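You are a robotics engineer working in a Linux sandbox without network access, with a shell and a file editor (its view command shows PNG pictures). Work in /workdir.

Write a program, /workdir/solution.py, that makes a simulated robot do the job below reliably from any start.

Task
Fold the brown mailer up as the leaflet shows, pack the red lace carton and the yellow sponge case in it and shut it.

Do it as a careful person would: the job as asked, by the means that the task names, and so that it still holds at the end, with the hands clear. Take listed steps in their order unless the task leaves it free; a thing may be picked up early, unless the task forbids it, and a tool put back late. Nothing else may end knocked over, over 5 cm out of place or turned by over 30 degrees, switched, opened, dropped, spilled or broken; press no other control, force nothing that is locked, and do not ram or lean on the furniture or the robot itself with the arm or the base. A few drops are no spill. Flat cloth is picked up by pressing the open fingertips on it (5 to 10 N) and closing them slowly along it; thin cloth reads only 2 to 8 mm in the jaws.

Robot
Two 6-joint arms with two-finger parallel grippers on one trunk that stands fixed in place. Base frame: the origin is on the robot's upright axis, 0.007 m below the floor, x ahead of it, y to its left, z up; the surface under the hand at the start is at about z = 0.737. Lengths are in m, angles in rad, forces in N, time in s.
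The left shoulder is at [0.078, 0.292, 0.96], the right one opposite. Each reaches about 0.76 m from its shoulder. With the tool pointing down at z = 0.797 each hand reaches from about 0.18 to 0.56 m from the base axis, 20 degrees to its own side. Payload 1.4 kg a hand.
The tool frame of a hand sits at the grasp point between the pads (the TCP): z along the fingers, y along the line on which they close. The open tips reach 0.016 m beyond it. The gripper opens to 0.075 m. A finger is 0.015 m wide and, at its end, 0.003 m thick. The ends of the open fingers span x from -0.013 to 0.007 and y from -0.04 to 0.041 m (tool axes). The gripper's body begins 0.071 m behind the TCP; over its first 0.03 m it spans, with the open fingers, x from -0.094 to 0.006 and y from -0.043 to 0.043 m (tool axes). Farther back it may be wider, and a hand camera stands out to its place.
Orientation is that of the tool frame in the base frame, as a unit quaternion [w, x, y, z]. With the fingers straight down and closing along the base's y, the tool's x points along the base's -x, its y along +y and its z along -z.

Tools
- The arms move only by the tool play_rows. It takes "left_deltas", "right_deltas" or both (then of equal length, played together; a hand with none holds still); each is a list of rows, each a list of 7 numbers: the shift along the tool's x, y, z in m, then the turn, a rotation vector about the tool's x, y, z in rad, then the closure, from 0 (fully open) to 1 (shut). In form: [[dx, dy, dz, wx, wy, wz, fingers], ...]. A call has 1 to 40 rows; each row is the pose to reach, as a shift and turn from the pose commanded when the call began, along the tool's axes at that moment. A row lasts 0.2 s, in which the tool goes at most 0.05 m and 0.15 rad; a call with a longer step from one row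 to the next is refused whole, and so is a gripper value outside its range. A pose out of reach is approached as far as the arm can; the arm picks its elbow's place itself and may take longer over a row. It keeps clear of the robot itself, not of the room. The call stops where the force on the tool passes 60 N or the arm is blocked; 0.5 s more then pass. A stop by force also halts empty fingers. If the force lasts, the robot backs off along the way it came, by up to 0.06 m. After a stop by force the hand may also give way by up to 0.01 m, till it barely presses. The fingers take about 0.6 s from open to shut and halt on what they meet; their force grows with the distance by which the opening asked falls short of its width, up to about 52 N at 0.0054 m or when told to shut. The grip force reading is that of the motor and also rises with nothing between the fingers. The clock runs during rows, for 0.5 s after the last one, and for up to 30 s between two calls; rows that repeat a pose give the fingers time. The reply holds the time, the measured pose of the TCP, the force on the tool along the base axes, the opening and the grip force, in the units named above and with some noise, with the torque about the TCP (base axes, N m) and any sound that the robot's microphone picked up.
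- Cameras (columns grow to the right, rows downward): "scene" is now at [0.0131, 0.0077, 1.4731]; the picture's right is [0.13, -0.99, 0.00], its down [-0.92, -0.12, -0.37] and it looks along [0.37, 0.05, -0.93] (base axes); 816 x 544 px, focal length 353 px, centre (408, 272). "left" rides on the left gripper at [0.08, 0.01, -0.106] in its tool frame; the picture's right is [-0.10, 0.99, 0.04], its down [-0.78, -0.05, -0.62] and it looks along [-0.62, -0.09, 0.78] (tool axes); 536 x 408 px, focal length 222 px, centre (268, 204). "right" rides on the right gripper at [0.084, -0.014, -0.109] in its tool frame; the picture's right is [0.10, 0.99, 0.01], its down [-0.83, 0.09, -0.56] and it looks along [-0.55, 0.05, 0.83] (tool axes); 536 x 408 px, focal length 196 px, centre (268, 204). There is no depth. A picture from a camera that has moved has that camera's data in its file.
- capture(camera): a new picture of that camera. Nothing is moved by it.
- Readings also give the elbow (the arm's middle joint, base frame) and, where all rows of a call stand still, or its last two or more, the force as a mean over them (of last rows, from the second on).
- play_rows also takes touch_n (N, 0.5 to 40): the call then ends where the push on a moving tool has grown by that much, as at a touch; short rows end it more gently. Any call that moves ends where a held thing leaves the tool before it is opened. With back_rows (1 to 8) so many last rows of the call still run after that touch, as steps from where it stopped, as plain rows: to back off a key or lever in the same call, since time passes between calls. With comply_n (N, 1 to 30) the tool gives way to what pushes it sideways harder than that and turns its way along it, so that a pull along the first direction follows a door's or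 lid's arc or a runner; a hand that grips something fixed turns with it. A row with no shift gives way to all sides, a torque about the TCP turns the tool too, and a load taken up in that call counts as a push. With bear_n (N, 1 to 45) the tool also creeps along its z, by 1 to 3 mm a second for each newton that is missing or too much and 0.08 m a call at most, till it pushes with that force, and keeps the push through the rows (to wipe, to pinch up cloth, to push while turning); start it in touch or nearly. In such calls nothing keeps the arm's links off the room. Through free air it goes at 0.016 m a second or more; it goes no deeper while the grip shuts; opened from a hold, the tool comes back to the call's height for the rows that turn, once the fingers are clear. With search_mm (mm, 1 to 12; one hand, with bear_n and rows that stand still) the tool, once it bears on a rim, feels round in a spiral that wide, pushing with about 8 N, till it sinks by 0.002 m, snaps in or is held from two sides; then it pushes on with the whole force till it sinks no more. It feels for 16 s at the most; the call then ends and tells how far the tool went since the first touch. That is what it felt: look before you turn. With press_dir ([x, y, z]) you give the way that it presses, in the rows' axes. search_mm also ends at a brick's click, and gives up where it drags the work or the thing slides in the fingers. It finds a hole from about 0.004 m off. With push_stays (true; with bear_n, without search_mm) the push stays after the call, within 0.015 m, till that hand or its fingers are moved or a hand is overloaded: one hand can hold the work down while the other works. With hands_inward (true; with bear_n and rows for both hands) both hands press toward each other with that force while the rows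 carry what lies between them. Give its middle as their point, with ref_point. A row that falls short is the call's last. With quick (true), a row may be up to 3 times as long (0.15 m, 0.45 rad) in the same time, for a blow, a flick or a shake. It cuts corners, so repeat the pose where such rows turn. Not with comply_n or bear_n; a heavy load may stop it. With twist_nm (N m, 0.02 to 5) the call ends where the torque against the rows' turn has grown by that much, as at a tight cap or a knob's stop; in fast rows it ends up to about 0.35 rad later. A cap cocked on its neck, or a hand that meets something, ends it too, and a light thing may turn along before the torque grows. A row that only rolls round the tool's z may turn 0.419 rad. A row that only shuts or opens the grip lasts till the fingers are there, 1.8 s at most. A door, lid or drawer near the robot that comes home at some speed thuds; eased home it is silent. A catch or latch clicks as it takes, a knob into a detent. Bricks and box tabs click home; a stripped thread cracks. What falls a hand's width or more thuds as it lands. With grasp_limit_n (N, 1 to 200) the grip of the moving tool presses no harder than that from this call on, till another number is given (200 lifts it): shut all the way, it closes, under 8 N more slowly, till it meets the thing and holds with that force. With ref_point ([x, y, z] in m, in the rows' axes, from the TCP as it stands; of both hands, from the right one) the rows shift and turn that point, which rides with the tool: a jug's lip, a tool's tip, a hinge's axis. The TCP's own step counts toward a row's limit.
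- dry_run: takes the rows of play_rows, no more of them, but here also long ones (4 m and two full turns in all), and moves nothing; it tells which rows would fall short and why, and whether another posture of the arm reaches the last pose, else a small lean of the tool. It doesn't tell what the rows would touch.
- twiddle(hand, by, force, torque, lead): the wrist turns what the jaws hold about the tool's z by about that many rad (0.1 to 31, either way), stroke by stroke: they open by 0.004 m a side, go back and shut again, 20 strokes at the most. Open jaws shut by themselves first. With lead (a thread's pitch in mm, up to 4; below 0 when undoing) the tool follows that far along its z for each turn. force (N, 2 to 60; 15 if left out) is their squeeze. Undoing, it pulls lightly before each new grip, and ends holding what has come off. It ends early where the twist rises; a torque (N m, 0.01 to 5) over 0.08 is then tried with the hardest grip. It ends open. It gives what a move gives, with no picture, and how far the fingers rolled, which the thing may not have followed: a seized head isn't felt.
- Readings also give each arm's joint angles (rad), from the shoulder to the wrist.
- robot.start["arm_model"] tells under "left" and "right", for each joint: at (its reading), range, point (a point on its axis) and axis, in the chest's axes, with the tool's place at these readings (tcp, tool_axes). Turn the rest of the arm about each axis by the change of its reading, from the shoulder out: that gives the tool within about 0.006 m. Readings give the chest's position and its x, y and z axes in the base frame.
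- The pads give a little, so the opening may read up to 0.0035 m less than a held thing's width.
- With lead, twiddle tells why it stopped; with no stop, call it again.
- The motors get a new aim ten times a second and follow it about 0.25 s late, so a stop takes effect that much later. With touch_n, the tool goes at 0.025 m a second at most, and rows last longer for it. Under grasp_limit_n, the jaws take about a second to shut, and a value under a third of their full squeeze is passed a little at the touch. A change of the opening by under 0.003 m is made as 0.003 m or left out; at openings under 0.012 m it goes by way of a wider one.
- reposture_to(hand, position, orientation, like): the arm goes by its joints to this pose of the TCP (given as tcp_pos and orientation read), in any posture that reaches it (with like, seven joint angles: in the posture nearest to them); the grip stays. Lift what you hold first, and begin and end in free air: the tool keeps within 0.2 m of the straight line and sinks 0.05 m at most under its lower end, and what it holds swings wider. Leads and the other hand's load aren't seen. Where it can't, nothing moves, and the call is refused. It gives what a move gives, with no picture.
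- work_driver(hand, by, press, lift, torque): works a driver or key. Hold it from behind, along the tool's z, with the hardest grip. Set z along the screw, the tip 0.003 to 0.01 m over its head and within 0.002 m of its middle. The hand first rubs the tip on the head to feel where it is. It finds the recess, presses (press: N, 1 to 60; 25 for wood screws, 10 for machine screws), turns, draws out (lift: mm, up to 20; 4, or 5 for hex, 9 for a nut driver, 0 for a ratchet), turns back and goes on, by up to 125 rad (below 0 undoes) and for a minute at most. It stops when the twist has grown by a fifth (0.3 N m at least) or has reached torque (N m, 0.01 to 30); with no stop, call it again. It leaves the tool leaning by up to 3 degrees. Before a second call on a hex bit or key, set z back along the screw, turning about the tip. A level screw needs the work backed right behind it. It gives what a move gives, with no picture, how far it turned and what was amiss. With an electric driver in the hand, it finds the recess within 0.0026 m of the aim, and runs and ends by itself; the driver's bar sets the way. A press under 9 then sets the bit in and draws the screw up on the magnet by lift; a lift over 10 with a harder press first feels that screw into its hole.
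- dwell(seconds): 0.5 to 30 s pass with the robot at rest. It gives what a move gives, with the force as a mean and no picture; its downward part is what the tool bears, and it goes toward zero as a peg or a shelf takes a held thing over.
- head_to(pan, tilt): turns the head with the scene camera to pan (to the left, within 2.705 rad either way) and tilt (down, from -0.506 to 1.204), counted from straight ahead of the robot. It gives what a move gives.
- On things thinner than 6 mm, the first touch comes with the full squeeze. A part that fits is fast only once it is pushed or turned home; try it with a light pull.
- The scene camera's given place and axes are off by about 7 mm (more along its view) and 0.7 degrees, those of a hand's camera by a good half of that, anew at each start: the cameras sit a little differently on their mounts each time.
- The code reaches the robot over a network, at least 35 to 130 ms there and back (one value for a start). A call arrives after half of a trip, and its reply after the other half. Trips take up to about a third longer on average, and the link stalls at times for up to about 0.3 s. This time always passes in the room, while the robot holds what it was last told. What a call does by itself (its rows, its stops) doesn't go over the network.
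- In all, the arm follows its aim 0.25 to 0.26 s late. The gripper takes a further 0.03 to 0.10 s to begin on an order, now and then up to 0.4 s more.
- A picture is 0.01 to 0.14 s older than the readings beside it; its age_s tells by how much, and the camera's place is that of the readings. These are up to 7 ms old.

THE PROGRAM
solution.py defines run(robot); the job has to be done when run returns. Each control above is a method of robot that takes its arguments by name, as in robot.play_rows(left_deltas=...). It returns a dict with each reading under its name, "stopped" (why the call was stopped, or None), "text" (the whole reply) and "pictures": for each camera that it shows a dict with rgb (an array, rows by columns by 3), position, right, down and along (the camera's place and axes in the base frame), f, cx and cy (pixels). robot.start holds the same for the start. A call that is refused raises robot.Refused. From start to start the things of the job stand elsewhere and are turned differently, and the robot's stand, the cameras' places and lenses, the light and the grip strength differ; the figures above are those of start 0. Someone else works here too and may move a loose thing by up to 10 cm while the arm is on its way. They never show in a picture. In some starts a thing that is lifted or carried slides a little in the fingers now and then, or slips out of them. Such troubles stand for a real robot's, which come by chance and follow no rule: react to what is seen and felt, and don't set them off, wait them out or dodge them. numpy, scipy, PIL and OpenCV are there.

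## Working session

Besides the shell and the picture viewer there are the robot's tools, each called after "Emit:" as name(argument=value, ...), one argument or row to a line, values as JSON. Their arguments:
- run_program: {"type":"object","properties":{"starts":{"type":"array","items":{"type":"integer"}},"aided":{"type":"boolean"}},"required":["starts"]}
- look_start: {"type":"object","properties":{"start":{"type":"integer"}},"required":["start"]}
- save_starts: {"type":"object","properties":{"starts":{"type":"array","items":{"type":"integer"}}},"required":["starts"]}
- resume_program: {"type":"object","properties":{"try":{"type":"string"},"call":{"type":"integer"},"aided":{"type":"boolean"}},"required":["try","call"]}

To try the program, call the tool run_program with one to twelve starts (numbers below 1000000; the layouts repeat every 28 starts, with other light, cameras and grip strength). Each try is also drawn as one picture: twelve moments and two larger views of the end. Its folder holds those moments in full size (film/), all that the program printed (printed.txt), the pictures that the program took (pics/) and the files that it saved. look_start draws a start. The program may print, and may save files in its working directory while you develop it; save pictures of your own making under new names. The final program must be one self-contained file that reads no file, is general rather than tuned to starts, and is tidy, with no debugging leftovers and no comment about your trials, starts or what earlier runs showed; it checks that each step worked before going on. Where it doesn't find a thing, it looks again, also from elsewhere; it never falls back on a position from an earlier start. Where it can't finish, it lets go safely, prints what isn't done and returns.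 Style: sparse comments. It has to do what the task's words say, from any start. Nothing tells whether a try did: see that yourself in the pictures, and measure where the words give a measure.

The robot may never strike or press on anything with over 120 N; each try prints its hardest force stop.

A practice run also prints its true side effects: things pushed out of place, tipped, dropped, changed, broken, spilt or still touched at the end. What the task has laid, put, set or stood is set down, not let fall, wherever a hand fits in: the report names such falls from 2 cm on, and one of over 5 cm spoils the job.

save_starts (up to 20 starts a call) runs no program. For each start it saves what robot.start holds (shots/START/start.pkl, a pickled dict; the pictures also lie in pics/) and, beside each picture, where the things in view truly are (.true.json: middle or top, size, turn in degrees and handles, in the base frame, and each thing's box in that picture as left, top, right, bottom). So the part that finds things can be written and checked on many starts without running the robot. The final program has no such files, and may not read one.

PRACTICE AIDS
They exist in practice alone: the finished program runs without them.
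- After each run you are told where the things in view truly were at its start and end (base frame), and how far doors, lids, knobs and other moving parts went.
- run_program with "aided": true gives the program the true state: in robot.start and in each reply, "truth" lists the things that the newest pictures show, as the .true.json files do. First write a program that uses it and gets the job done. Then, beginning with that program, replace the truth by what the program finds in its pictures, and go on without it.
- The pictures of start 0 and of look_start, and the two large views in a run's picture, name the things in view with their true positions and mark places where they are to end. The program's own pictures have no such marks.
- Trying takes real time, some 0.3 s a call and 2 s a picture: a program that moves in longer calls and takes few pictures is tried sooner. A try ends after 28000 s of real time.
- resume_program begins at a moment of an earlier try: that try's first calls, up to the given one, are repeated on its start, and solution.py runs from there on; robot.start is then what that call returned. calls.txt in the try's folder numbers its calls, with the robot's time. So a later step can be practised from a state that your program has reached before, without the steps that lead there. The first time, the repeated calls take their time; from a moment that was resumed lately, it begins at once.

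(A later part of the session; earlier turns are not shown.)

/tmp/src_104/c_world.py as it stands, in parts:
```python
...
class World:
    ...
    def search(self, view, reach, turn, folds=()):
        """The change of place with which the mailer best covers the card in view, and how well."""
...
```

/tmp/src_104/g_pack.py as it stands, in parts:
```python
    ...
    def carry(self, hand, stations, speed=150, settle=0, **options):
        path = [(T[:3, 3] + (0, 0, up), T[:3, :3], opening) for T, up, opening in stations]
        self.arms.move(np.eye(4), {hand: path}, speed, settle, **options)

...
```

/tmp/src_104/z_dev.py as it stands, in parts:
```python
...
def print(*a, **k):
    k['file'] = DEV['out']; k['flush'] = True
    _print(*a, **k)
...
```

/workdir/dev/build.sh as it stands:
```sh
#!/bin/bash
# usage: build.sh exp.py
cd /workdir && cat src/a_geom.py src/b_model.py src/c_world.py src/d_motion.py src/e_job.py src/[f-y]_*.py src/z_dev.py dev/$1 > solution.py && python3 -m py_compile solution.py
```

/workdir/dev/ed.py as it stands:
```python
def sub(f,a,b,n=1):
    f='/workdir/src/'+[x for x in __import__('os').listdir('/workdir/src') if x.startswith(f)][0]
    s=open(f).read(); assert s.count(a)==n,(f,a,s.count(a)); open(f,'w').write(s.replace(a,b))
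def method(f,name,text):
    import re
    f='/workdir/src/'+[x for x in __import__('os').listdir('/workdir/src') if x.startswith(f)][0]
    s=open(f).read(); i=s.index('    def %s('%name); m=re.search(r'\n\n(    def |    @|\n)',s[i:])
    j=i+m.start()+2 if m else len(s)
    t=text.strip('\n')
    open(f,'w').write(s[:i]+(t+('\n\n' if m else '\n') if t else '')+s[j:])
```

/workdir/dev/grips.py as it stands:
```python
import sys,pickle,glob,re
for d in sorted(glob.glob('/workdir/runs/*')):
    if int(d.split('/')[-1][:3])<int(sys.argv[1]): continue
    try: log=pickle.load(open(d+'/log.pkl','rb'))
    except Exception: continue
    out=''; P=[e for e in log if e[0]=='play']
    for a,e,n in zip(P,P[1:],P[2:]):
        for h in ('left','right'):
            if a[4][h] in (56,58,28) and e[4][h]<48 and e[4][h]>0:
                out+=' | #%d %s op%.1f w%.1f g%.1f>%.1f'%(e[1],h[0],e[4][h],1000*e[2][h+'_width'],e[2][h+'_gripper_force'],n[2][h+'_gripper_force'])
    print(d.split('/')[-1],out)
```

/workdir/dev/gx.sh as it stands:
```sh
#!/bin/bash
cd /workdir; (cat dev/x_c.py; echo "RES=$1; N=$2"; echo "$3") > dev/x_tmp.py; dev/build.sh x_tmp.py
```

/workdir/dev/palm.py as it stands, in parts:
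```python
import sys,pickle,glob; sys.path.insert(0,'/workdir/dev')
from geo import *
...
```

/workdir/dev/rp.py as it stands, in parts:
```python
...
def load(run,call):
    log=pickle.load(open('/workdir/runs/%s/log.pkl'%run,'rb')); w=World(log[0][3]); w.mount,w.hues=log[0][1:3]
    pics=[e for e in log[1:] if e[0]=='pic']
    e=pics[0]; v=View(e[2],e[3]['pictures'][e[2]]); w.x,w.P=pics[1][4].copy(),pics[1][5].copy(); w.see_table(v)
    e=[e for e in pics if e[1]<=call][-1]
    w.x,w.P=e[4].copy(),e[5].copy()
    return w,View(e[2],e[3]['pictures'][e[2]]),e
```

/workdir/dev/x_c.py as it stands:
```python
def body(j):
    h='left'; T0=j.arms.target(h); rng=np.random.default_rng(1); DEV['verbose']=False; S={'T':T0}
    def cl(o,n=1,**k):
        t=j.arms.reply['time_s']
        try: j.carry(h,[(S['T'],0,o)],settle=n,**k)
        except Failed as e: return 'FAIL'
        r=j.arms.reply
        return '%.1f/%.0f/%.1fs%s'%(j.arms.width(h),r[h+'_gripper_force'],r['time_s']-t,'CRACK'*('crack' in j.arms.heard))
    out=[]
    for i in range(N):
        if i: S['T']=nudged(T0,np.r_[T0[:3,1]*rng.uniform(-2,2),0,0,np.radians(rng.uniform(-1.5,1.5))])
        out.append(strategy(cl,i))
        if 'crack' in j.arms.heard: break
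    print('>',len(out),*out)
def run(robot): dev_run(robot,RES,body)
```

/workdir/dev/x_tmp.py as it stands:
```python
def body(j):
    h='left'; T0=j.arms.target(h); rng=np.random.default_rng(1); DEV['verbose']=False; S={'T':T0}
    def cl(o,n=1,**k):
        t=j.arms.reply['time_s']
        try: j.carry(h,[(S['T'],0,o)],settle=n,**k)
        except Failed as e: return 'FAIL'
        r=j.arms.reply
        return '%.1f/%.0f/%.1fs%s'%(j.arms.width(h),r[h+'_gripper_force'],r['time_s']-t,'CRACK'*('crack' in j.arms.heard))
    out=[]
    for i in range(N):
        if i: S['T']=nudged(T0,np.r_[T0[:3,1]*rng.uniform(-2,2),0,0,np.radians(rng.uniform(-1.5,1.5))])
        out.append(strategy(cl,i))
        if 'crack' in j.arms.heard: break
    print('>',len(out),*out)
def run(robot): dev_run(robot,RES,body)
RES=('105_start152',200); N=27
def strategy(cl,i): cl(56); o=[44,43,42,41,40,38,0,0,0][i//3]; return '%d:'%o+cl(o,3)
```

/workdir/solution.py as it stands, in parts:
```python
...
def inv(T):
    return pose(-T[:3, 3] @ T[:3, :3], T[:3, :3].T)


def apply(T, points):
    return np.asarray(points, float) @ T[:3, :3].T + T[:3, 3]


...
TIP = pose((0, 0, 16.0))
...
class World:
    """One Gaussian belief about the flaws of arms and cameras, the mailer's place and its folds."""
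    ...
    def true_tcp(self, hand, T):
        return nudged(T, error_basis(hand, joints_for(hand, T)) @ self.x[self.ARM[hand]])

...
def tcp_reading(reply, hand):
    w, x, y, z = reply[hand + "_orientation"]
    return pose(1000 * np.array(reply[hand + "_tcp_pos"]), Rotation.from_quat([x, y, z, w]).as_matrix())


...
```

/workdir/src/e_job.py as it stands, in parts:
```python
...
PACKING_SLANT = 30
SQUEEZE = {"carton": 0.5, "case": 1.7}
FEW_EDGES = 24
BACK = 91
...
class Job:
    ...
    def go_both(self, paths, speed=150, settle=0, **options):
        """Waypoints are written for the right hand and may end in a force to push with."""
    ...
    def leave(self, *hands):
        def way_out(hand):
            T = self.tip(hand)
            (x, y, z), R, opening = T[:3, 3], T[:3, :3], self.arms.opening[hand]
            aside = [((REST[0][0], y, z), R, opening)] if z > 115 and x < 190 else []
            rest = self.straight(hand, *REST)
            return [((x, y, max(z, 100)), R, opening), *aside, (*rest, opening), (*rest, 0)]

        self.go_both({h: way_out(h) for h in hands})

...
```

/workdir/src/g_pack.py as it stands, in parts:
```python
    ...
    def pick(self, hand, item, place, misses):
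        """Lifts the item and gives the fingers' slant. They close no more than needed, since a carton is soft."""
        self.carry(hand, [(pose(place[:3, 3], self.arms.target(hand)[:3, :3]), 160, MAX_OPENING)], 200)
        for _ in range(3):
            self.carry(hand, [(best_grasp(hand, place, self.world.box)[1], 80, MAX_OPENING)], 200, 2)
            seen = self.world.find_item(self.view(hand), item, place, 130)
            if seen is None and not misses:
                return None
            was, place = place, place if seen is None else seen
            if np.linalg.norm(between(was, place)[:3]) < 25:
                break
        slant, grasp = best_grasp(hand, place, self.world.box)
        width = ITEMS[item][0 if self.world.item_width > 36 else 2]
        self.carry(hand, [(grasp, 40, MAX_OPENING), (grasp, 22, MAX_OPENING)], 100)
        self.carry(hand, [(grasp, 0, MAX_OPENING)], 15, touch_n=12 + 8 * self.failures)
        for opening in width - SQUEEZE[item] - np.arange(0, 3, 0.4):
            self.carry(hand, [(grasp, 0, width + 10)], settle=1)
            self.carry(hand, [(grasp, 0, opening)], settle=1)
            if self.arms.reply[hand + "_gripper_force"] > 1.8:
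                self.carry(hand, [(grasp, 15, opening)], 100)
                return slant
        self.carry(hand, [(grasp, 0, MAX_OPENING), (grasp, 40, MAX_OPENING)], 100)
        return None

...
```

Emit:
resume_program(
  try="105_start152",
  call=200,
)

```text
start 152: the program ran to its end; ended at 509 s after 38 calls; force stops 0; side effects: lace carton broken; lace carton is still touched; picture: runs/107_start152/film.png
truly, at the start (base frame, m): brown mailer middle [0.397, 0.002, 0.733], turned -72.0 degrees; red lace carton middle [0.347, 0.332, 0.74], turned -83.0 degrees; brown mailer inside top [0.401, 0.003, 0.734], turned -72.0 degrees; yellow sponge case middle [0.35, -0.339, 0.74], turned -41.0 degrees; brown mailer right front ear middle [0.348, -0.157, 0.733], turned to -0.0 degrees (shut 90.0, open 0.0); brown mailer front wall middle [0.304, -0.029, 0.733], turned to 0.0 degrees (shut 90.0, open 0.0); brown mailer right outer wall middle [0.441, -0.131, 0.733], turned to 0.0 degrees (shut 90.0, open 0.0); brown mailer right wall top middle [0.452, -0.164, 0.733], turned to 0.0 degrees (shut 90.0, open 0.0); brown mailer right inner wall middle [0.463, -0.197, 0.733], turned to 0.0 degrees (shut 90.0, open 0.0); brown mailer left wall top middle [0.342, 0.168, 0.733], turned to 0.0 degrees (shut 90.0, open 0.0); brown mailer left inner wall middle [0.331, 0.2, 0.733], turned to 0.0 degrees (shut 90.0, open 0.0); brown mailer left outer wall middle [0.353, 0.135, 0.733], turned to 0.0 degrees (shut 90.0, open 0.0); brown mailer left front ear middle [0.263, 0.099, 0.733], turned to -0.0 degrees (shut 90.0, open 0.0); brown mailer right back ear middle [0.531, -0.096, 0.733], turned to 0.0 degrees (shut 90.0, open 0.0);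 brown mailer back wall middle [0.49, 0.033, 0.733], turned to -0.0 degrees (shut 90.0, open 0.0); brown mailer left back ear middle [0.446, 0.16, 0.733], turned to 0.0 degrees (shut 90.0, open 0.0)
truly, at the end (base frame, m): brown mailer middle [0.406, -0.011, 0.733], turned -89.0 degrees; red lace carton middle [0.347, 0.331, 0.74], turned -82.0 degrees; brown mailer inside top [0.41, -0.01, 0.734], turned -89.0 degrees; yellow sponge case middle [0.35, -0.339, 0.74], turned -41.0 degrees; brown mailer left outer wall middle [0.404, 0.098, 0.764], turned to 89.6 degrees (shut 90.0, open 0.0); brown mailer left wall top middle [0.404, 0.095, 0.796], turned to 89.8 degrees (shut 90.0, open 0.0); brown mailer left inner wall middle [0.404, 0.091, 0.765], turned to 89.5 degrees (shut 90.0, open 0.0); brown mailer left lid wing middle [0.473, 0.111, 0.862], turned to 0.0 degrees (shut 90.0, open 0.0); lace holder middle [0.629, 0.412, 0.738], turned -85.0 degrees; brown mailer right wall top middle [0.408, -0.116, 0.796], turned to 90.9 degrees (shut 90.0, open 0.0); brown mailer right lid wing middle [0.477, -0.13, 0.862], turned to 0.3 degrees (shut 90.0, open 0.0); brown mailer front wall middle [0.338, -0.012, 0.764], turned to 88.8 degrees (shut 90.0, open 0.0); brown mailer right outer wall middle [0.408, -0.119, 0.764], turned to 89.6 degrees (shut 90.0, open 0.0); brown mailer right inner wall middle [0.407, -0.112, 0.764], turned to 88.4 degrees (shut 90.0, open 0.0); brown mailer back wall middle [0.473, -0.009, 0.764], turned to 88.8 degrees (shut 90.0, open 0.0); brown mailer lid middle [0.475, -0.009, 0.861], turned to -0.3 degrees (shut 90.0, open 0.0)
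truly, parts that move: brown mailer right front ear turns from 90 (shut) to 0 (open) degrees: -0 at the start, -0 to -0 on the way, -0 at the end; brown mailer front wall turns from 90 (shut) to 0 (open) degrees: 0 at the start, 0 to 88.8 on the way, 88.8 at the end; brown mailer right outer wall turns from 90 (shut) to 0 (open) degrees: 0 at the start, 0 to 89.6 on the way, 89.6 at the end; brown mailer right wall top turns from 90 (shut) to 0 (open) degrees: 0 at the start, 0 to 90.9 on the way, 90.9 at the end; brown mailer right inner wall turns from 90 (shut) to 0 (open) degrees: 0 at the start, 0 to 88.4 on the way, 88.4 at the end; brown mailer left wall top turns from 90 (shut) to 0 (open) degrees: 0 at the start, 0 to 89.8 on the way, 89.8 at the end; brown mailer left inner wall turns from 90 (shut) to 0 (open) degrees: 0 at the start, 0 to 89.5 on the way, 89.5 at the end; brown mailer left outer wall turns from 90 (shut) to 0 (open) degrees: 0 at the start, 0 to 89.6 on the way, 89.6 at the end
```

```bash
cd /workdir && tail -3 runs/107_start152/log.txt | cut -c1-1200; grep -m1 -B1 "w56" <(dev/l2 105_start155 10 20)
```

```text
#238 t509 | L [-345,-64,8] e[0,-1,0] F[0,1,1] w33  heard: crack
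> 19 44:45.2/7/1.6s 44:45.2/7/1.6s 44:45.2/7/1.6s 43:45.1/9/1.6s 43:44.9/10/1.7s 43:44.9/10/1.8s 42:44.5/19/1.7s 42:44.5/18/1.6s 42:44.4/18/1.6s 41:43.9/22/1.6s 41:44.0/19/1.6s 41:44.0/20/1.6s 40:42.7/24/1.6s 40:42.7/19/1.4s 40:42.7/20/1.7s 38:41.5/26/1.6s 38:41.5/24/1.6s 38:41.5/24/1.7s 0:32.6/45/2.1sCRACK
#181 L [-312,-36,9] w75 
#182 L [-312,-36,8] w56 
```

```bash
cd /workdir && python3 - <<'EOF'
s=open('dev/x_c.py').read()
s=s.replace("    print('>',len(out),*out)\n","""    for k in range(0,len(out),30):
        v=np.array([[float(x) for x in re.findall(r'[0-9.]+',o)] for o in out[k:k+30] if o!='FAIL'])
        print('>',k,'w',np.percentile(v[:,0],[0,50,100]),'F',np.percentile(v[:,1],[0,50,100]),'t',np.percentile(v[:,2],[0,50,100]))
    print('>',len(out),*out[-4:])
""")
open('dev/x_c.py','w').write(s)
EOF
dev/gx.sh "('105_start152',200)" 390 "def strategy(cl,i):
    if i<150: cl(52); return cl(43.5,3,grasp_limit_n=9)
    if i<270: cl(49,grasp_limit_n=200); return cl(44,3)
    cl(56); return cl(44,3)"
```

```text
(no output)
```

Emit:
resume_program(
  try="105_start152",
  call=200,
)

```text
start 152: the program ran to its end; ended at 892 s after 305 calls; force stops 0; side effects: lace carton broken; picture: runs/108_start152/film.png
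truly, at the start (base frame, m): brown mailer middle [0.397, 0.002, 0.733], turned -72.0 degrees; red lace carton middle [0.347, 0.332, 0.74], turned -83.0 degrees; brown mailer inside top [0.401, 0.003, 0.734], turned -72.0 degrees; yellow sponge case middle [0.35, -0.339, 0.74], turned -41.0 degrees; brown mailer right front ear middle [0.348, -0.157, 0.733], turned to -0.0 degrees (shut 90.0, open 0.0); brown mailer front wall middle [0.304, -0.029, 0.733], turned to 0.0 degrees (shut 90.0, open 0.0); brown mailer right outer wall middle [0.441, -0.131, 0.733], turned to 0.0 degrees (shut 90.0, open 0.0); brown mailer right wall top middle [0.452, -0.164, 0.733], turned to 0.0 degrees (shut 90.0, open 0.0); brown mailer right inner wall middle [0.463, -0.197, 0.733], turned to 0.0 degrees (shut 90.0, open 0.0); brown mailer left wall top middle [0.342, 0.168, 0.733], turned to 0.0 degrees (shut 90.0, open 0.0); brown mailer left inner wall middle [0.331, 0.2, 0.733], turned to 0.0 degrees (shut 90.0, open 0.0); brown mailer left outer wall middle [0.353, 0.135, 0.733], turned to 0.0 degrees (shut 90.0, open 0.0); brown mailer left front ear middle [0.263, 0.099, 0.733], turned to -0.0 degrees (shut 90.0, open 0.0); brown mailer right back ear middle [0.531, -0.096, 0.733], turned to 0.0 degrees (shut 90.0, open 0.0); brown mailer back wall middle [0.49, 0.033, 0.733], turned to -0.0 degrees (shut 90.0, open 0.0); brown mailer left back ear middle [0.446, 0.16, 0.733], turned to 0.0 degrees (shut 90.0, open 0.0)
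truly, at the end (base frame, m): brown mailer middle [0.406, -0.011, 0.733], turned -89.0 degrees; red lace carton middle [0.348, 0.313, 0.74], turned -83.0 degrees; brown mailer inside top [0.41, -0.01, 0.734], turned -89.0 degrees; yellow sponge case middle [0.35, -0.339, 0.74], turned -41.0 degrees; brown mailer left outer wall middle [0.404, 0.098, 0.764], turned to 89.6 degrees (shut 90.0, open 0.0); brown mailer left wall top middle [0.404, 0.095, 0.796], turned to 89.8 degrees (shut 90.0, open 0.0); brown mailer left inner wall middle [0.404, 0.091, 0.765], turned to 89.5 degrees (shut 90.0, open 0.0); brown mailer left lid wing middle [0.473, 0.111, 0.862], turned to 0.0 degrees (shut 90.0, open 0.0); lace holder middle [0.629, 0.412, 0.738], turned -85.0 degrees; brown mailer right wall top middle [0.408, -0.116, 0.796], turned to 90.9 degrees (shut 90.0, open 0.0); brown mailer right lid wing middle [0.477, -0.13, 0.862], turned to 0.3 degrees (shut 90.0, open 0.0); brown mailer front wall middle [0.338, -0.012, 0.764], turned to 88.8 degrees (shut 90.0, open 0.0); brown mailer right outer wall middle [0.408, -0.119, 0.764], turned to 89.6 degrees (shut 90.0, open 0.0); brown mailer right inner wall middle [0.407, -0.112, 0.764], turned to 88.4 degrees (shut 90.0, open 0.0); brown mailer back wall middle [0.473, -0.009, 0.764], turned to 88.8 degrees (shut 90.0, open 0.0); brown mailer lid middle [0.475, -0.009, 0.861], turned to -0.3 degrees (shut 90.0, open 0.0)
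truly, parts that move: brown mailer right front ear turns from 90 (shut) to 0 (open) degrees: -0 at the start, -0 to -0 on the way, -0 at the end; brown mailer front wall turns from 90 (shut) to 0 (open) degrees: 0 at the start, 0 to 88.8 on the way, 88.8 at the end; brown mailer right outer wall turns from 90 (shut) to 0 (open) degrees: 0 at the start, 0 to 89.6 on the way, 89.6 at the end; brown mailer right wall top turns from 90 (shut) to 0 (open) degrees: 0 at the start, 0 to 90.9 on the way, 90.9 at the end; brown mailer right inner wall turns from 90 (shut) to 0 (open) degrees: 0 at the start, 0 to 88.4 on the way, 88.4 at the end; brown mailer left wall top turns from 90 (shut) to 0 (open) degrees: 0 at the start, 0 to 89.8 on the way, 89.8 at the end; brown mailer left inner wall turns from 90 (shut) to 0 (open) degrees: 0 at the start, 0 to 89.5 on the way, 89.5 at the end; brown mailer left outer wall turns from 90 (shut) to 0 (open) degrees: 0 at the start, 0 to 89.6 on the way, 89.6 at the end
```

```bash
cd /workdir && tail -16 runs/108_start152/log.txt | cut -c1-200
```

```text
#504 t891 | L [-345,-65,9] e[-1,0,1] F[0,1,0] w44  heard: crack stopped in row 4 (left hand): the held thing left the tool; the commanded pose is now the measured one
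> 0 w [44.9 45.1 45.1] F [ 9. 10. 12.] t [1.6 1.8 2.1]
> 30 w [44.9 45.1 45.1] F [ 9. 10. 12.] t [1.6 1.7 2.1]
> 60 w [44.9 44.9 45.1] F [ 9. 10. 12.] t [1.6 1.8 2.1]
> 90 w [44.9 45.1 45.1] F [ 9. 10. 12.] t [1.6 1.8 2.1]
> 120 w [44.9 44.9 45.1] F [ 9. 10. 12.] t [1.6 1.8 2.1]
> 150 w [43.7 44.5 45.2] F [0.  3.5 7. ] t [1.8 2.3 2.8]
> 152 44.9/11/2.0s 44.9/10/1.8s 45.2/7/1.8s 43.7/0/2.8sCRACK
```

```bash
cd /workdir && dev/gx.sh "('065_start0',165)" 120 "def strategy(cl,i):
    if i<60: cl(53); return cl(43.5,3,grasp_limit_n=9)
    cl(75,grasp_limit_n=200); cl(53); return cl(43.5,3,grasp_limit_n=9)"; python3 dev/grips.py 105 | grep "^105" | sed 's/.*| #/#/' | tr '\n' ';'
```

```text
#229 r op46.3 w47.6 g9.7>9.8;#205 r op46.3 w47.6 g9.4>9.5;#202 r op46.3 w47.3 g8.8>8.4;#198 r op46.3 w47.9 g11.6>10.9;#266 r op46.3 w47.8 g9.5>9.3;#199 r op46.3 w47.5 g15.4>14.8;#206 r op46.3 w47.5 g8.7>8.3;#207 r op46.3 w47.4 g7.0>7.9;#223 r op46.3 w47.4 g8.2>8.7;#259 r op46.3 w47.3 g12.3>11.6;
```

Emit:
resume_program(
  try="065_start0",
  call=165,
)

```text
start 0: the program ran to its end; ended at 787 s after 301 calls; force stops 0; side effects: none; picture: runs/109_start0/film.png
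truly, at the start (base frame, m): brown mailer middle [0.301, 0.052, 0.739], turned -75.0 degrees; red lace carton middle [0.296, 0.432, 0.746], turned -166.0 degrees; brown mailer inside top [0.305, 0.053, 0.74], turned -75.0 degrees; yellow sponge case middle [0.341, -0.282, 0.746], turned 173.0 degrees; brown mailer right outer wall middle [0.338, -0.083, 0.739], turned to 0.0 degrees (shut 90.0, open 0.0); brown mailer right wall top middle [0.347, -0.117, 0.739], turned to 0.0 degrees (shut 90.0, open 0.0); brown mailer right inner wall middle [0.356, -0.15, 0.739], turned to 0.0 degrees (shut 90.0, open 0.0); brown mailer right front ear middle [0.243, -0.104, 0.739], turned to -0.0 degrees (shut 90.0, open 0.0); brown mailer right back ear middle [0.43, -0.053, 0.739], turned to 0.0 degrees (shut 90.0, open 0.0); brown mailer front wall middle [0.207, 0.026, 0.739], turned to 0.0 degrees (shut 90.0, open 0.0); brown mailer left outer wall middle [0.264, 0.187, 0.739], turned to 0.0 degrees (shut 90.0, open 0.0); brown mailer back wall middle [0.396, 0.078, 0.739], turned to -0.0 degrees (shut 90.0, open 0.0); brown mailer left wall top middle [0.255, 0.22, 0.739], turned to 0.0 degrees (shut 90.0, open 0.0); brown mailer left back ear middle [0.358, 0.207, 0.739], turned to 0.0 degrees (shut 90.0, open 0.0); brown mailer left inner wall middle [0.246, 0.253, 0.739], turned to 0.0 degrees (shut 90.0, open 0.0); brown mailer left front ear middle [0.172, 0.156, 0.739], turned to -0.0 degrees (shut 90.0, open 0.0)
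truly, at the end (base frame, m): brown mailer middle [0.387, 0.015, 0.739], turned -88.0 degrees; red lace carton middle [0.298, 0.434, 0.746], turned -165.0 degrees; brown mailer inside top [0.391, 0.016, 0.74], turned -88.0 degrees; yellow sponge case middle [0.341, -0.282, 0.746], turned 173.0 degrees; lace stud middle [0.568, 0.444, 0.754], turned -84.0 degrees; lace stud middle [0.564, 0.486, 0.754], turned -84.0 degrees; lace stud middle [0.559, 0.528, 0.754], turned -84.0 degrees; orange elastic lace middle [0.594, 0.489, 0.754]; lace holder middle [0.599, 0.448, 0.744], turned -84.0 degrees; orange elastic lace middle [0.59, 0.531, 0.754]; brown mailer left front ear middle [0.346, 0.119, 0.77], turned to 89.6 degrees (shut 90.0, open 0.0); brown mailer left outer wall middle [0.383, 0.124, 0.771], turned to 89.6 degrees (shut 90.0, open 0.0); brown mailer left wall top middle [0.383, 0.121, 0.802], turned to 91.5 degrees (shut 90.0, open 0.0); brown mailer left inner wall middle [0.383, 0.117, 0.771], turned to 87.8 degrees (shut 90.0, open 0.0); lace stud middle [0.625, 0.493, 0.754], turned 96.0 degrees; brown mailer left back ear middle [0.42, 0.122, 0.77], turned to 89.6 degrees (shut 90.0, open 0.0)
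truly, parts that move: brown mailer right outer wall turns from 90 (shut) to 0 (open) degrees: 0 at the start, -0.1 to 90.4 on the way, 89.6 at the end; brown mailer right wall top turns from 90 (shut) to 0 (open) degrees: 0 at the start, 0 to 98.5 on the way, 90.7 at the end; brown mailer right inner wall turns from 90 (shut) to 0 (open) degrees: 0 at the start, 0 to 111.8 on the way, 88.7 at the end; brown mailer right front ear turns from 90 (shut) to 0 (open) degrees: -0 at the start, -30.4 to 147.2 on the way, 89.6 at the end; brown mailer right back ear turns from 90 (shut) to 0 (open) degrees: 0 at the start, 0 to 146.8 on the way, 89.6 at the end; brown mailer front wall turns from 90 (shut) to 0 (open) degrees: 0 at the start, 0 to 147.7 on the way, 87.9 at the end; brown mailer left outer wall turns from 90 (shut) to 0 (open) degrees: 0 at the start, 0 to 90.3 on the way, 89.6 at the end; brown mailer back wall turns from 90 (shut) to 0 (open) degrees: -0 at the start, -0.3 to 88.8 on the way, 88.8 at the end
```

```bash
cd /workdir && tail -8 runs/109_start0/log.txt | cut -c1-200
```

```text
#167 t362 | L [-420,-83,9] e[0,0,1] F[0,0,1] w43  stopped in row 4 (left hand): the held thing left the tool; the commanded pose is now the measured one
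> 0 w [42.7 43.7 44.7] F [0. 1. 4.] t [1.6 1.8 2.5]
> 30 w [42.2 43.6 44.9] F [0. 0. 4.] t [1.6 1.8 2.1]
> 60 w [42.9 44.  44.9] F [0. 0. 2.] t [1.6 1.7 2.2]
> 90 w [43.1 44.  44.7] F [0. 0. 2.] t [1.6 1.8 2.1]
> 120 44.0/0/1.6s 43.1/2/1.9s 43.1/1/1.8s 44.0/0/1.8s
```

```bash
cd /workdir && python3 - <<'EOF'
import pickle,sys
log=pickle.load(open('runs/109_start0/log.pkl','rb'))
print([(e[1],round(1000*e[2]['left_width'],1),e[2]['left_gripper_force']) for e in log if e[0]=='play' and 164<=e[1]<=190 and e[4]['left']<50])
EOF
cat > dev/grips3.py <<'EOF'
import sys,glob,re,pickle
for d in sorted(glob.glob('/workdir/runs/0[678]*_start*')):
    if not 64<int(d.split('/')[-1][:3])<84: continue
    try: log=pickle.load(open(d+'/log.pkl','rb')); first=int(re.search(r'#(\d+)',open(d+'/log.txt').read())[1])
    except: continue
    P=[e for e in log if e[0]=='play' and e[1]>=first]; s=''
    for a,e in zip(P,P[1:]):
        h='left'; r=e[2]
        if a[4][h]>50 and e[4][h]<47 and 0.035<r[h+'_width']<0.05: s+=' %.0f>%.1f:%.1f/%.0f%s'%(a[4][h],e[4][h],1000*r[h+'_width'],r[h+'_gripper_force'],'!'*('crack' in r['text'])+'L'*('left the' in r['text']))
    if s: print(d.split('/')[-1].replace('_start','_'),s[:60],end=';')
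EOF
python3 dev/grips3.py
```

```text
[(167, 42.7, 5.0), (168, 42.7, 3.8), (170, 43.8, 1.1), (172, 43.3, 2.0), (174, 43.6, 0.7), (176, 44.4, 0.1), (178, 43.6, 0.6), (180, 43.8, 0.7), (182, 43.1, 2.1), (184, 43.3, 0.9), (186, 43.6, 0.8), (188, 43.8, 0.0), (190, 44.0, 0.8)]
065_0  75>0.0:38.5/5! 75>0.0:37.0/5 75>0.0:37.0/6 75>0.0:38.3/0 75;065_22  75>0.0:44.9/13;065_23  75>0.0:44.9/12;065_4  75>0.0:45.3/11 75>40.0:39.8/0 75>40.0:40.5/0 75>40.0:39.6/0;065_5  75>0.0:45.5/12 75>40.0:40.5/0;066_0  75>0.0:43.1/4 75>0.0:41.8/4!;067_0  58>0.0:40.7/5 58>0.0:40.7/4 58>0.0:40.7/4 58>0.0:40.7/5;068_0  75>0.0:44.7/4 75>0.0:45.3/2;071_23  75>36.0:36.0/0;072_10  75>0.0:39.8/4! 75>36.0:35.9/0;072_6  75>0.0:45.4/2 75>0.0:44.8/4 75>36.0:35.5/0;073_10  75>44.0:43.7/9L 54>45.0:44.7/1 54>44.5:45.0/0 54>44.0:44.5/;076_1  75>44.3:45.1/7;076_10  75>44.3:45.0/6;076_2  75>44.3:45.3/6;076_3  75>44.3:45.1/8 75>36.0:35.7/0;077_12  75>44.3:45.5/7;077_14  75>44.3:44.9/5 75>36.0:36.0/0;077_15  75>44.3:45.4/7;077_17  75>44.3:45.2/6;077_7  75>44.3:45.2/7;078_18  75>44.3:45.3/8 75>36.0:36.0/0;078_19  75>44.3:45.0/6 75>36.0:36.2/0;078_20  75>44.3:44.3/0!L 75>44.0:44.6/1 75>44.3:43.9/0 75>44.0:43.9;078_25  75>44.3:44.4/0!L 75>44.0:44.0/0 75>43.7:44.0/0 75>43.4:43.6;078_26  75>44.3:44.7/0!L 75>44.0:43.9/0 75>43.7:43.7/0 75>43.4:43.7;078_27  75>44.3:45.2/7 75>44.3:45.4/8 75>36.0:36.4/0;078_9  75>0.0:48.0/0 75>0.0:44.5/0;080_20  52>45.2:45.7/2 60>45.8:45.7/1 60>45.6:46.1/1 60>45.6:46.1/0;081_25  55>45.3:45.1/0 55>45.3:45.1/0 55>45.3:45.1/0 55>45.3:45.1/0;
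```

```bash
cd /workdir && dev/gx.sh "('065_start0',165)" 1 "def strategy(cl,i):
    def probe(tag):
        print('>',tag,*['%.0f:'%o+(cl(51,grasp_limit_n=200),cl(o,1))[1][:-5] for o in (45,44)])
    probe('fresh')
    for lim in (1,2,3,4,6,7.5,9):
        print('> lim',lim,*[(cl(51),cl(43.5,4,grasp_limit_n=lim))[1][:-5] for k in range(8)])
        probe('after')
    return cl(60)"
```

```text
(no output)
```

Emit:
resume_program(
  try="065_start0",
  call=165,
)

```text
start 0: the program ran to its end; ended at 577 s after 146 calls; force stops 0; side effects: none; picture: runs/110_start0/film.png
truly, at the start (base frame, m): brown mailer middle [0.301, 0.052, 0.739], turned -75.0 degrees; red lace carton middle [0.296, 0.432, 0.746], turned -166.0 degrees; brown mailer inside top [0.305, 0.053, 0.74], turned -75.0 degrees; yellow sponge case middle [0.341, -0.282, 0.746], turned 173.0 degrees; brown mailer right outer wall middle [0.338, -0.083, 0.739], turned to 0.0 degrees (shut 90.0, open 0.0); brown mailer right wall top middle [0.347, -0.117, 0.739], turned to 0.0 degrees (shut 90.0, open 0.0); brown mailer right inner wall middle [0.356, -0.15, 0.739], turned to 0.0 degrees (shut 90.0, open 0.0); brown mailer right front ear middle [0.243, -0.104, 0.739], turned to -0.0 degrees (shut 90.0, open 0.0); brown mailer right back ear middle [0.43, -0.053, 0.739], turned to 0.0 degrees (shut 90.0, open 0.0); brown mailer front wall middle [0.207, 0.026, 0.739], turned to 0.0 degrees (shut 90.0, open 0.0); brown mailer left outer wall middle [0.264, 0.187, 0.739], turned to 0.0 degrees (shut 90.0, open 0.0); brown mailer back wall middle [0.396, 0.078, 0.739], turned to -0.0 degrees (shut 90.0, open 0.0); brown mailer left wall top middle [0.255, 0.22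, 0.739], turned to 0.0 degrees (shut 90.0, open 0.0); brown mailer left back ear middle [0.358, 0.207, 0.739], turned to 0.0 degrees (shut 90.0, open 0.0); brown mailer left inner wall middle [0.246, 0.253, 0.739], turned to 0.0 degrees (shut 90.0, open 0.0); brown mailer left front ear middle [0.172, 0.156, 0.739], turned to -0.0 degrees (shut 90.0, open 0.0)
truly, at the end (base frame, m): brown mailer middle [0.387, 0.015, 0.739], turned -88.0 degrees; red lace carton middle [0.295, 0.432, 0.746], turned -166.0 degrees; brown mailer inside top [0.391, 0.016, 0.74], turned -88.0 degrees; yellow sponge case middle [0.341, -0.282, 0.746], turned 173.0 degrees; lace stud middle [0.564, 0.486, 0.754], turned -84.0 degrees; lace stud middle [0.559, 0.528, 0.754], turned -84.0 degrees; lace holder middle [0.599, 0.448, 0.744], turned -84.0 degrees; brown mailer left outer wall middle [0.383, 0.124, 0.771], turned to 89.6 degrees (shut 90.0, open 0.0); brown mailer left wall top middle [0.383, 0.121, 0.802], turned to 91.5 degrees (shut 90.0, open 0.0); brown mailer left inner wall middle [0.383, 0.117, 0.771], turned to 87.8 degrees (shut 90.0, open 0.0); brown mailer left lid wing middle [0.452, 0.138, 0.868], turned to 0.0 degrees (shut 90.0, open 0.0); brown mailer right wall top middle [0.39, -0.09, 0.802], turned to 90.7 degrees (shut 90.0, open 0.0); brown mailer right lid wing middle [0.459, -0.103, 0.868], turned to 0.4 degrees (shut 90.0, open 0.0); brown mailer right outer wall middle [0.39, -0.093, 0.771], turned to 89.6 degrees (shut 90.0, open 0.0); brown mailer right inner wall middle [0.39, -0.086, 0.771], turned to 88.7 degrees (shut 90.0, open 0.0); brown mailer front wall middle [0.32, 0.013, 0.77], turned to 89.0 degrees (shut 90.0, open 0.0)
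truly, parts that move: brown mailer right outer wall turns from 90 (shut) to 0 (open) degrees: 0 at the start, 0 to 89.6 on the way, 89.6 at the end; brown mailer right wall top turns from 90 (shut) to 0 (open) degrees: 0 at the start, 0 to 90.7 on the way, 90.7 at the end; brown mailer right inner wall turns from 90 (shut) to 0 (open) degrees: 0 at the start, 0 to 88.7 on the way, 88.7 at the end; brown mailer right front ear turns from 90 (shut) to 0 (open) degrees: -0 at the start, -0 to -0 on the way, -0 at the end; brown mailer right back ear turns from 90 (shut) to 0 (open) degrees: 0 at the start, 0 to 0 on the way, 0 at the end; brown mailer front wall turns from 90 (shut) to 0 (open) degrees: 0 at the start, 0 to 89 on the way, 89 at the end; brown mailer left outer wall turns from 90 (shut) to 0 (open) degrees: 0 at the start, 0 to 89.6 on the way, 89.6 at the end; brown mailer back wall turns from 90 (shut) to 0 (open) degrees: -0 at the start, -0 to -0 on the way, -0 at the end
```

```bash
cd /workdir && grep "^>" runs/110_start0/log.txt | cut -c1-200; grep -c "left the" runs/110_start0/log.txt
```

```text
> fresh 45:45.3/1 44:43.1/4
> lim 1 42.9/4 42.9/4 42.7/4 42.5/4 42.9/2 42.7/3 42.5/4 42.9/2
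> after 45:45.1/0 44:44.0/0
> lim 2 44.0/0 42.7/4 42.5/4 42.2/4 42.7/2 42.5/3 42.2/4 42.7/2
> after 45:44.7/0 44:43.8/0
> lim 3 42.5/3 44.4/0 42.9/1 44.0/0 44.0/0 42.5/3 42.2/4 44.2/0
> after 45:45.3/0 44:44.2/0
> lim 4 42.7/2 43.8/0 44.7/0 44.7/0 43.8/0 42.5/3 44.4/0 42.9/2
> after 45:44.9/0 44:43.8/0
> lim 6 42.9/2 45.1/0 45.1/0 42.9/1 42.9/2 44.9/0 44.9/0 44.9/0
> after 45:44.9/0 44:44.0/0
> lim 7.5 44.9/0 45.1/0 44.0/0 44.0/0 45.1/0 44.0/0 44.0/0 45.1/0
> after 45:45.1/0 44:44.0/0
> lim 9 44.0/0 44.0/0 45.1/0 45.1/0 45.1/0 45.3/0 42.9/1 42.9/2
> after 45:44.9/0 44:43.8/0
> 0 w [59.8 59.8 59.8] F [0. 0. 0.] t [1.3 1.3 1.3]
> 1 59.8/0/1.3s
1
```

```bash
cd /workdir && cat > /tmp/e.py <<'EOF'
import sys; sys.path.insert(0,'/workdir/dev')
from ed import *
sub('e','SQUEEZE = {"carton": 0.5, "case": 1.7}\n','')
sub('e','self.go_both({h: way_out(h) for h in hands})','self.go_both({h: way_out(h) for h in hands}, grasp_limit_n=200)')
sub('g','''        for opening in width - SQUEEZE[item] - np.arange(0, 3, 0.4):
            self.carry(hand, [(grasp, 0, width + 10)], settle=1)
            self.carry(hand, [(grasp, 0, opening)], settle=1)
            if self.arms.reply[hand + "_gripper_force"] > 1.8:
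''','''        for opening in width - np.arange(1.5, 3.1, 0.3):
            self.carry(hand, [(grasp, 0, width + 7)], settle=1, grasp_limit_n=3)
            self.carry(hand, [(grasp, 0, opening)], settle=4)
            if self.arms.reply[hand + "_gripper_force"] > 1.4:
''')
EOF
python3 /tmp/e.py; dev/gx.sh "('078_start20',179)" 90 "def strategy(cl,i): cl(53,1,grasp_limit_n=3); return cl(44.5,4)"
```

```text
(no output)
```

Emit:
resume_program(
  try="078_start20",
  call=179,
)

```text
start 20: the program ran to its end; ended at 406 s after 7 calls; force stops 0; side effects: lace carton broken; picture: runs/111_start20/film.png
truly, at the start (base frame, m): brown mailer middle [0.396, -0.014, 0.724], turned -110.0 degrees; red lace carton middle [0.453, 0.365, 0.731], turned -95.0 degrees; brown mailer inside top [0.399, -0.015, 0.725], turned -110.0 degrees; yellow sponge case middle [0.417, -0.395, 0.731], turned 54.0 degrees; brown mailer right wall top middle [0.336, -0.178, 0.724], turned to 0.0 degrees (shut 90.0, open 0.0); brown mailer right inner wall middle [0.324, -0.21, 0.724], turned to 0.0 degrees (shut 90.0, open 0.0); brown mailer right outer wall middle [0.348, -0.145, 0.724], turned to 0.0 degrees (shut 90.0, open 0.0); brown mailer right back ear middle [0.44, -0.174, 0.724], turned to 0.0 degrees (shut 90.0, open 0.0); brown mailer left front ear middle [0.351, 0.146, 0.724], turned to -0.0 degrees (shut 90.0, open 0.0); brown mailer right front ear middle [0.259, -0.107, 0.724], turned to -0.0 degrees (shut 90.0, open 0.0); brown mailer front wall middle [0.304, 0.02, 0.724], turned to 0.0 degrees (shut 90.0, open 0.0); brown mailer left outer wall middle [0.444, 0.118, 0.724], turned to 0.0 degrees (shut 90.0, open 0.0); brown mailer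 left wall top middle [0.456, 0.15, 0.724], turned to 0.0 degrees (shut 90.0, open 0.0); brown mailer left inner wall middle [0.468, 0.183, 0.724], turned to 0.0 degrees (shut 90.0, open 0.0); brown mailer right lid wing middle [0.538, -0.194, 0.724], turned to 0.0 degrees (shut 90.0, open 0.0); brown mailer back wall middle [0.488, -0.048, 0.724], turned to -0.0 degrees (shut 90.0, open 0.0)
truly, at the end (base frame, m): brown mailer middle [0.38, 0.002, 0.724], turned -88.0 degrees; red lace carton middle [0.454, 0.365, 0.731], turned -94.0 degrees; brown mailer inside top [0.384, 0.002, 0.725], turned -88.0 degrees; yellow sponge case middle [0.417, -0.395, 0.731], turned 54.0 degrees; brown mailer left back ear middle [0.413, 0.109, 0.754], turned to 89.6 degrees (shut 90.0, open 0.0); brown mailer left lid wing middle [0.444, 0.126, 0.853], turned to 0.1 degrees (shut 90.0, open 0.0); brown mailer left outer wall middle [0.376, 0.111, 0.755], turned to 89.6 degrees (shut 90.0, open 0.0); brown mailer left wall top middle [0.376, 0.107, 0.787], turned to 91.1 degrees (shut 90.0, open 0.0); brown mailer left inner wall middle [0.376, 0.104, 0.755], turned to 88.2 degrees (shut 90.0, open 0.0); brown mailer left front ear middle [0.339, 0.106, 0.754], turned to 89.6 degrees (shut 90.0, open 0.0); lace holder middle [0.778, 0.301, 0.729], turned -96.0 degrees; brown mailer right wall top middle [0.385, -0.103, 0.787], turned to 91.3 degrees (shut 90.0, open 0.0); brown mailer right front ear middle [0.348, -0.104, 0.754], turned to 89.6 degrees (shut 90.0, open 0.0); brown mailer right lid wing middle [0.454, -0.115, 0.853], turned to 0.0 degrees (shut 90.0, open 0.0); brown mailer back wall middle [0.447, 0.005, 0.755], turned to 89.0 degrees (shut 90.0, open 0.0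); brown mailer right outer wall middle [0.385, -0.106, 0.755], turned to 89.6 degrees (shut 90.0, open 0.0)
truly, parts that move: brown mailer right wall top turns from 90 (shut) to 0 (open) degrees: 0 at the start, 0 to 99.1 on the way, 91.3 at the end; brown mailer right inner wall turns from 90 (shut) to 0 (open) degrees: 0 at the start, 0 to 106.5 on the way, 88 at the end; brown mailer right outer wall turns from 90 (shut) to 0 (open) degrees: 0 at the start, -0.4 to 90.4 on the way, 89.6 at the end; brown mailer right back ear turns from 90 (shut) to 0 (open) degrees: 0 at the start, 0 to 147.2 on the way, 89.6 at the end; brown mailer left front ear turns from 90 (shut) to 0 (open) degrees: -0 at the start, -50 to 151.3 on the way, 89.6 at the end; brown mailer right front ear turns from 90 (shut) to 0 (open) degrees: -0 at the start, -50 to 146.3 on the way, 89.6 at the end; brown mailer front wall turns from 90 (shut) to 0 (open) degrees: 0 at the start, 0 to 152.4 on the way, 88.1 at the end; brown mailer left outer wall turns from 90 (shut) to 0 (open) degrees: 0 at the start, -0.3 to 90.4 on the way, 89.6 at the end
```

```bash
cd /workdir && grep "^>" runs/111_start20/log.txt | cut -c1-200; grep -c "left the" runs/111_start20/log.txt; python3 - <<'EOF'
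import pickle,sys
log=pickle.load(open('runs/111_start20/log.pkl','rb'))
print([(e[1],round(e[2]['time_s'],1),round(1000*e[2]['left_width'],1),e[2]['left_gripper_force']) for e in log if e[0]=='play' and 179<=e[1]<=187])
EOF
```

```text
> 0 w [44.5 44.6 45. ] F [0. 6. 9.] t [1.8 2.2 3. ]
> 3 45.0/6/1.8s 44.6/9/2.2s 44.5/0/3.0sCRACK
1
[(179, 394.3, 75.1, 0.1), (180, 396.8, 52.9, 0.1), (181, 398.6, 45.0, 5.7), (182, 399.6, 52.9, 0.0), (183, 401.8, 44.6, 9.1), (184, 402.8, 52.7, 0.0), (185, 404.2, 44.5, 0.1), (186, 405.8, 44.5, 0.0)]
```

```bash
cd /workdir && sed -i 's/def cl(o,n=1,\*\*k):/def cl(o,n=1,dz=0,**k):/; s/\[(S\[.T.\],0,o)\]/[(S["T"],dz,o)]/' dev/x_c.py && sed -i 's/^def body(j):/def body(j):\n    DEV["j"]=j/' dev/x_c.py && dev/gx.sh "('078_start20',179)" 121 "def strategy(cl,i):
    j=DEV['j']
    if i==0:
        for dz in (3,0,-3,-6,-9,-12):
            cl(55,1,dz); print('> dz',dz,j.tip('left')[2,3].round(1),j.arms.force('left')[2],*[(cl(48.3,0,dz),cl(45.2,0,dz))[1] for k in range(4)])
    cl(55,0,-4); cl(48.3,0,-4); return cl(45.2,0,-4)"
```

```text
(no output)
```

Emit:
resume_program(
  try="078_start20",
  call=179,
)

```text
start 20: the program ran to its end; ended at 457 s after 57 calls; force stops 0; side effects: lace carton broken; picture: runs/112_start20/film.png
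truly, at the start (base frame, m): brown mailer middle [0.396, -0.014, 0.724], turned -110.0 degrees; red lace carton middle [0.453, 0.365, 0.731], turned -95.0 degrees; brown mailer inside top [0.399, -0.015, 0.725], turned -110.0 degrees; yellow sponge case middle [0.417, -0.395, 0.731], turned 54.0 degrees; brown mailer right wall top middle [0.336, -0.178, 0.724], turned to 0.0 degrees (shut 90.0, open 0.0); brown mailer right inner wall middle [0.324, -0.21, 0.724], turned to 0.0 degrees (shut 90.0, open 0.0); brown mailer right outer wall middle [0.348, -0.145, 0.724], turned to 0.0 degrees (shut 90.0, open 0.0); brown mailer right back ear middle [0.44, -0.174, 0.724], turned to 0.0 degrees (shut 90.0, open 0.0); brown mailer left front ear middle [0.351, 0.146, 0.724], turned to -0.0 degrees (shut 90.0, open 0.0); brown mailer right front ear middle [0.259, -0.107, 0.724], turned to -0.0 degrees (shut 90.0, open 0.0); brown mailer front wall middle [0.304, 0.02, 0.724], turned to 0.0 degrees (shut 90.0, open 0.0); brown mailer left outer wall middle [0.444, 0.118, 0.724], turned to 0.0 degrees (shut 90.0, open 0.0); brown mailer left wall top middle [0.456, 0.15, 0.724], turned to 0.0 degrees (shut 90.0, open 0.0); brown mailer left inner wall middle [0.468, 0.183, 0.724], turned to 0.0 degrees (shut 90.0, open 0.0); brown mailer right lid wing middle [0.538, -0.194, 0.724], turned to 0.0 degrees (shut 90.0, open 0.0); brown mailer back wall middle [0.488, -0.048, 0.724], turned to -0.0 degrees (shut 90.0, open 0.0)
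truly, at the end (base frame, m): brown mailer middle [0.38, 0.002, 0.724], turned -88.0 degrees; red lace carton middle [0.452, 0.365, 0.731], turned -95.0 degrees; brown mailer inside top [0.384, 0.002, 0.725], turned -88.0 degrees; yellow sponge case middle [0.417, -0.395, 0.731], turned 54.0 degrees; brown mailer left lid wing middle [0.444, 0.126, 0.853], turned to 0.1 degrees (shut 90.0, open 0.0); brown mailer left outer wall middle [0.376, 0.111, 0.755], turned to 89.6 degrees (shut 90.0, open 0.0); brown mailer left wall top middle [0.376, 0.107, 0.787], turned to 91.1 degrees (shut 90.0, open 0.0); brown mailer left inner wall middle [0.376, 0.104, 0.755], turned to 88.2 degrees (shut 90.0, open 0.0); lace stud middle [0.756, 0.388, 0.739], turned -96.0 degrees; lace holder middle [0.778, 0.301, 0.729], turned -96.0 degrees; brown mailer right wall top middle [0.385, -0.103, 0.787], turned to 91.3 degrees (shut 90.0, open 0.0); brown mailer right lid wing middle [0.454, -0.115, 0.853], turned to 0.0 degrees (shut 90.0, open 0.0); brown mailer back wall middle [0.447, 0.005, 0.755], turned to 89.0 degrees (shut 90.0, open 0.0); brown mailer right outer wall middle [0.385, -0.106, 0.755], turned to 89.6 degrees (shut 90.0, open 0.0); brown mailer right inner wall middle [0.385, -0.099, 0.755], turned to 88.0 degrees (shut 90.0, open 0.0); brown mailer lid middle [0.449, 0.005, 0.852], turned to 0.1 degrees (shut 90.0, open 0.0)
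truly, parts that move: brown mailer right wall top turns from 90 (shut) to 0 (open) degrees: 0 at the start, 0 to 91.3 on the way, 91.3 at the end; brown mailer right inner wall turns from 90 (shut) to 0 (open) degrees: 0 at the start, 0 to 88 on the way, 88 at the end; brown mailer right outer wall turns from 90 (shut) to 0 (open) degrees: 0 at the start, 0 to 89.6 on the way, 89.6 at the end; brown mailer right back ear turns from 90 (shut) to 0 (open) degrees: 0 at the start, 0 to 0 on the way, 0 at the end; brown mailer left front ear turns from 90 (shut) to 0 (open) degrees: -0 at the start, -0 to -0 on the way, -0 at the end; brown mailer right front ear turns from 90 (shut) to 0 (open) degrees: -0 at the start, -0 to -0 on the way, -0 at the end; brown mailer front wall turns from 90 (shut) to 0 (open) degrees: 0 at the start, 0 to 0 on the way, 0 at the end; brown mailer left outer wall turns from 90 (shut) to 0 (open) degrees: 0 at the start, 0 to 89.6 on the way, 89.6 at the end
```

```bash
cd /workdir && grep "^>" runs/112_start20/log.txt | cut -c1-200; grep -c "left the" runs/112_start20/log.txt
```

```text
> dz 3 9.9 -2.4 45.4/3/0.8s 45.5/0/1.3sCRACK 45.5/0/1.3sCRACK 45.5/0/0.8sCRACK
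> dz 0 8.1 1.5 45.5/0/1.3sCRACK 45.5/0/0.8sCRACK 45.5/0/1.4sCRACK 45.5/0/1.3sCRACK
> dz -3 6.1 0.0 45.5/0/1.3sCRACK 45.5/0/1.3sCRACK 45.5/0/1.3sCRACK 45.5/0/1.3sCRACK
> dz -6 3.3 1.6 45.5/0/1.3sCRACK 45.5/0/1.3sCRACK 45.5/0/1.3sCRACK 45.5/0/1.2sCRACK
> dz -9 1.7 5.3 45.4/0/0.8sCRACK 45.2/0/1.3sCRACK 45.2/0/0.8sCRACK 45.7/2/0.8sCRACK
> dz -12 1.7 8.5 45.7/0/0.8sCRACK 45.5/0/1.3sCRACK 46.3/6/1.3sCRACK 45.5/1/1.0sCRACK
> 0 w [45.5 45.5 45.5] F [0. 0. 0.] t [1.3 1.3 1.3]
> 1 45.5/0/1.3sCRACK
0
```

```bash
cd /workdir && cat > dev/grips4.py <<'EOF'
import sys,glob,re,pickle
sys.path.insert(0,'/workdir')
import numpy as np
from solution import *
import builtins; print=builtins.print
rows=[]
for d in sorted(glob.glob('/workdir/runs/*_start*')):
    k=int(d.split('/')[-1][:3])
    if not (64<k<90 or k in (99,105)): continue
    try: log=pickle.load(open(d+'/log.pkl','rb')); t=open(d+'/log.txt').read(); first=int(re.search(r'#(\d+)',t)[1])
    except: continue
    w=World(log[0][3]); h='left'
    for e in log:
        if e[0]!='play' or e[1]<first or len(e[5])!=len(w.x): continue
        r=e[2]; c=[x for x in r.get('truth',[]) if 'lace carton' in x['name']]
        if not c or not 0.035<r[h+'_width']<0.047: continue
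        w.x=e[5]; T=w.true_tcp(h,tcp_reading(r,h))@TIP; p=apply(inv(w.box),T[:3,3])
        if abs(p[0])<60 and p[2]>40:
            off=apply(inv(w.box),1000*np.array(c[0]['centre']))-p
            rows.append((off[2],'%s %.1f/%.0f z%.0f y%.0f t%s%s'%(d.split('/')[-1].replace('_start','_'),1000*r[h+'_width'],r[h+'_gripper_force'],off[2],off[1],c[0].get('tilt'),'!'*('crack' in t)))); break
print('; '.join(r[1] for r in sorted(rows)))
EOF
python3 dev/grips4.py
```

```text
078_26 44.7/0 z-78 y-47 t0!; 078_25 44.4/0 z-76 y-19 t0!; 078_20 44.3/0 z-75 y92 t0!; 105_149 45.6/3 z-6 y-6 t1; 076_10 45.0/6 z-5 y-2 t1; 078_19 44.9/5 z-5 y-5 t0; 089_133 44.8/10 z-4 y11 t1; 105_150 45.1/13 z-4 y-2 t0; 105_157 45.5/4 z-4 y7 t0; 077_17 45.2/7 z-4 y6 t0; 066_0 41.8/5 z-3 y5 t0!; 072_6 44.8/4 z-3 y8 t1; 076_1 45.1/7 z-3 y-1 t1; 068_0 45.3/2 z-3 y3 t1; 088_19 44.5/9 z-3 y-5 t1; 065_22 44.9/13 z-2 y-5 t1; 077_14 44.9/4 z-2 y-7 t0; 105_148 44.9/8 z-2 y-7 t0; 076_2 45.3/6 z-2 y4 t0; 105_152 42.7/2 z-1 y6 t1!; 077_15 45.1/5 z-1 y10 t3; 089_138 45.6/3 z-1 y5 t1; 099_146 45.1/11 z-1 y3 t1; 072_10 39.8/4 z-1 y-2 t1!; 077_12 45.1/7 z-1 y8 t0; 065_4 45.3/12 z-1 y-8 t1; 089_121 44.5/51 z-0 y-4 t1; 089_123 45.9/2 z-0 y3 t0; 105_153 45.1/12 z-0 y4 t1; 099_141 44.9/10 z-0 y-4 t0; 089_137 45.0/10 z-0 y3 t0; 076_3 45.1/8 z0 y-5 t0; 105_155 44.6/44 z0 y2 t0; 099_145 45.2/11 z0 y-11 t1; 105_151 45.3/11 z1 y-2 t1; 105_154 44.8/10 z1 y1 t0; 099_143 45.1/11 z1 y-1 t1; 099_144 45.5/13 z1 y-3 t1; 078_27 45.4/8 z2 y1 t0; 099_140 45.7/4 z3 y2 t1; 099_147 45.2/12 z3 y-7 t1; 099_142 44.8/46 z4 y5 t1; 065_23 44.9/13 z4 y-3 t0; 105_156 45.5/3 z4 y-7 t0; 078_18 45.3/7 z5 y-5 t1; 065_5 45.5/12 z5 y-12 t1; 089_128 45.0/12 z5 y-1 t1; 077_7 45.2/7 z7 y-6 t1
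```

```bash
cd /workdir && dev/gx.sh "('078_start20',179)" 180 "def strategy(cl,i):
    if i<60: cl(52); return cl(43.5,3,grasp_limit_n=9)
    if i<120: cl(56,1,-6,grasp_limit_n=200); return cl(45.2,1,-6)
    cl(56); return cl(43,1)"
```

```text
(no output)
```

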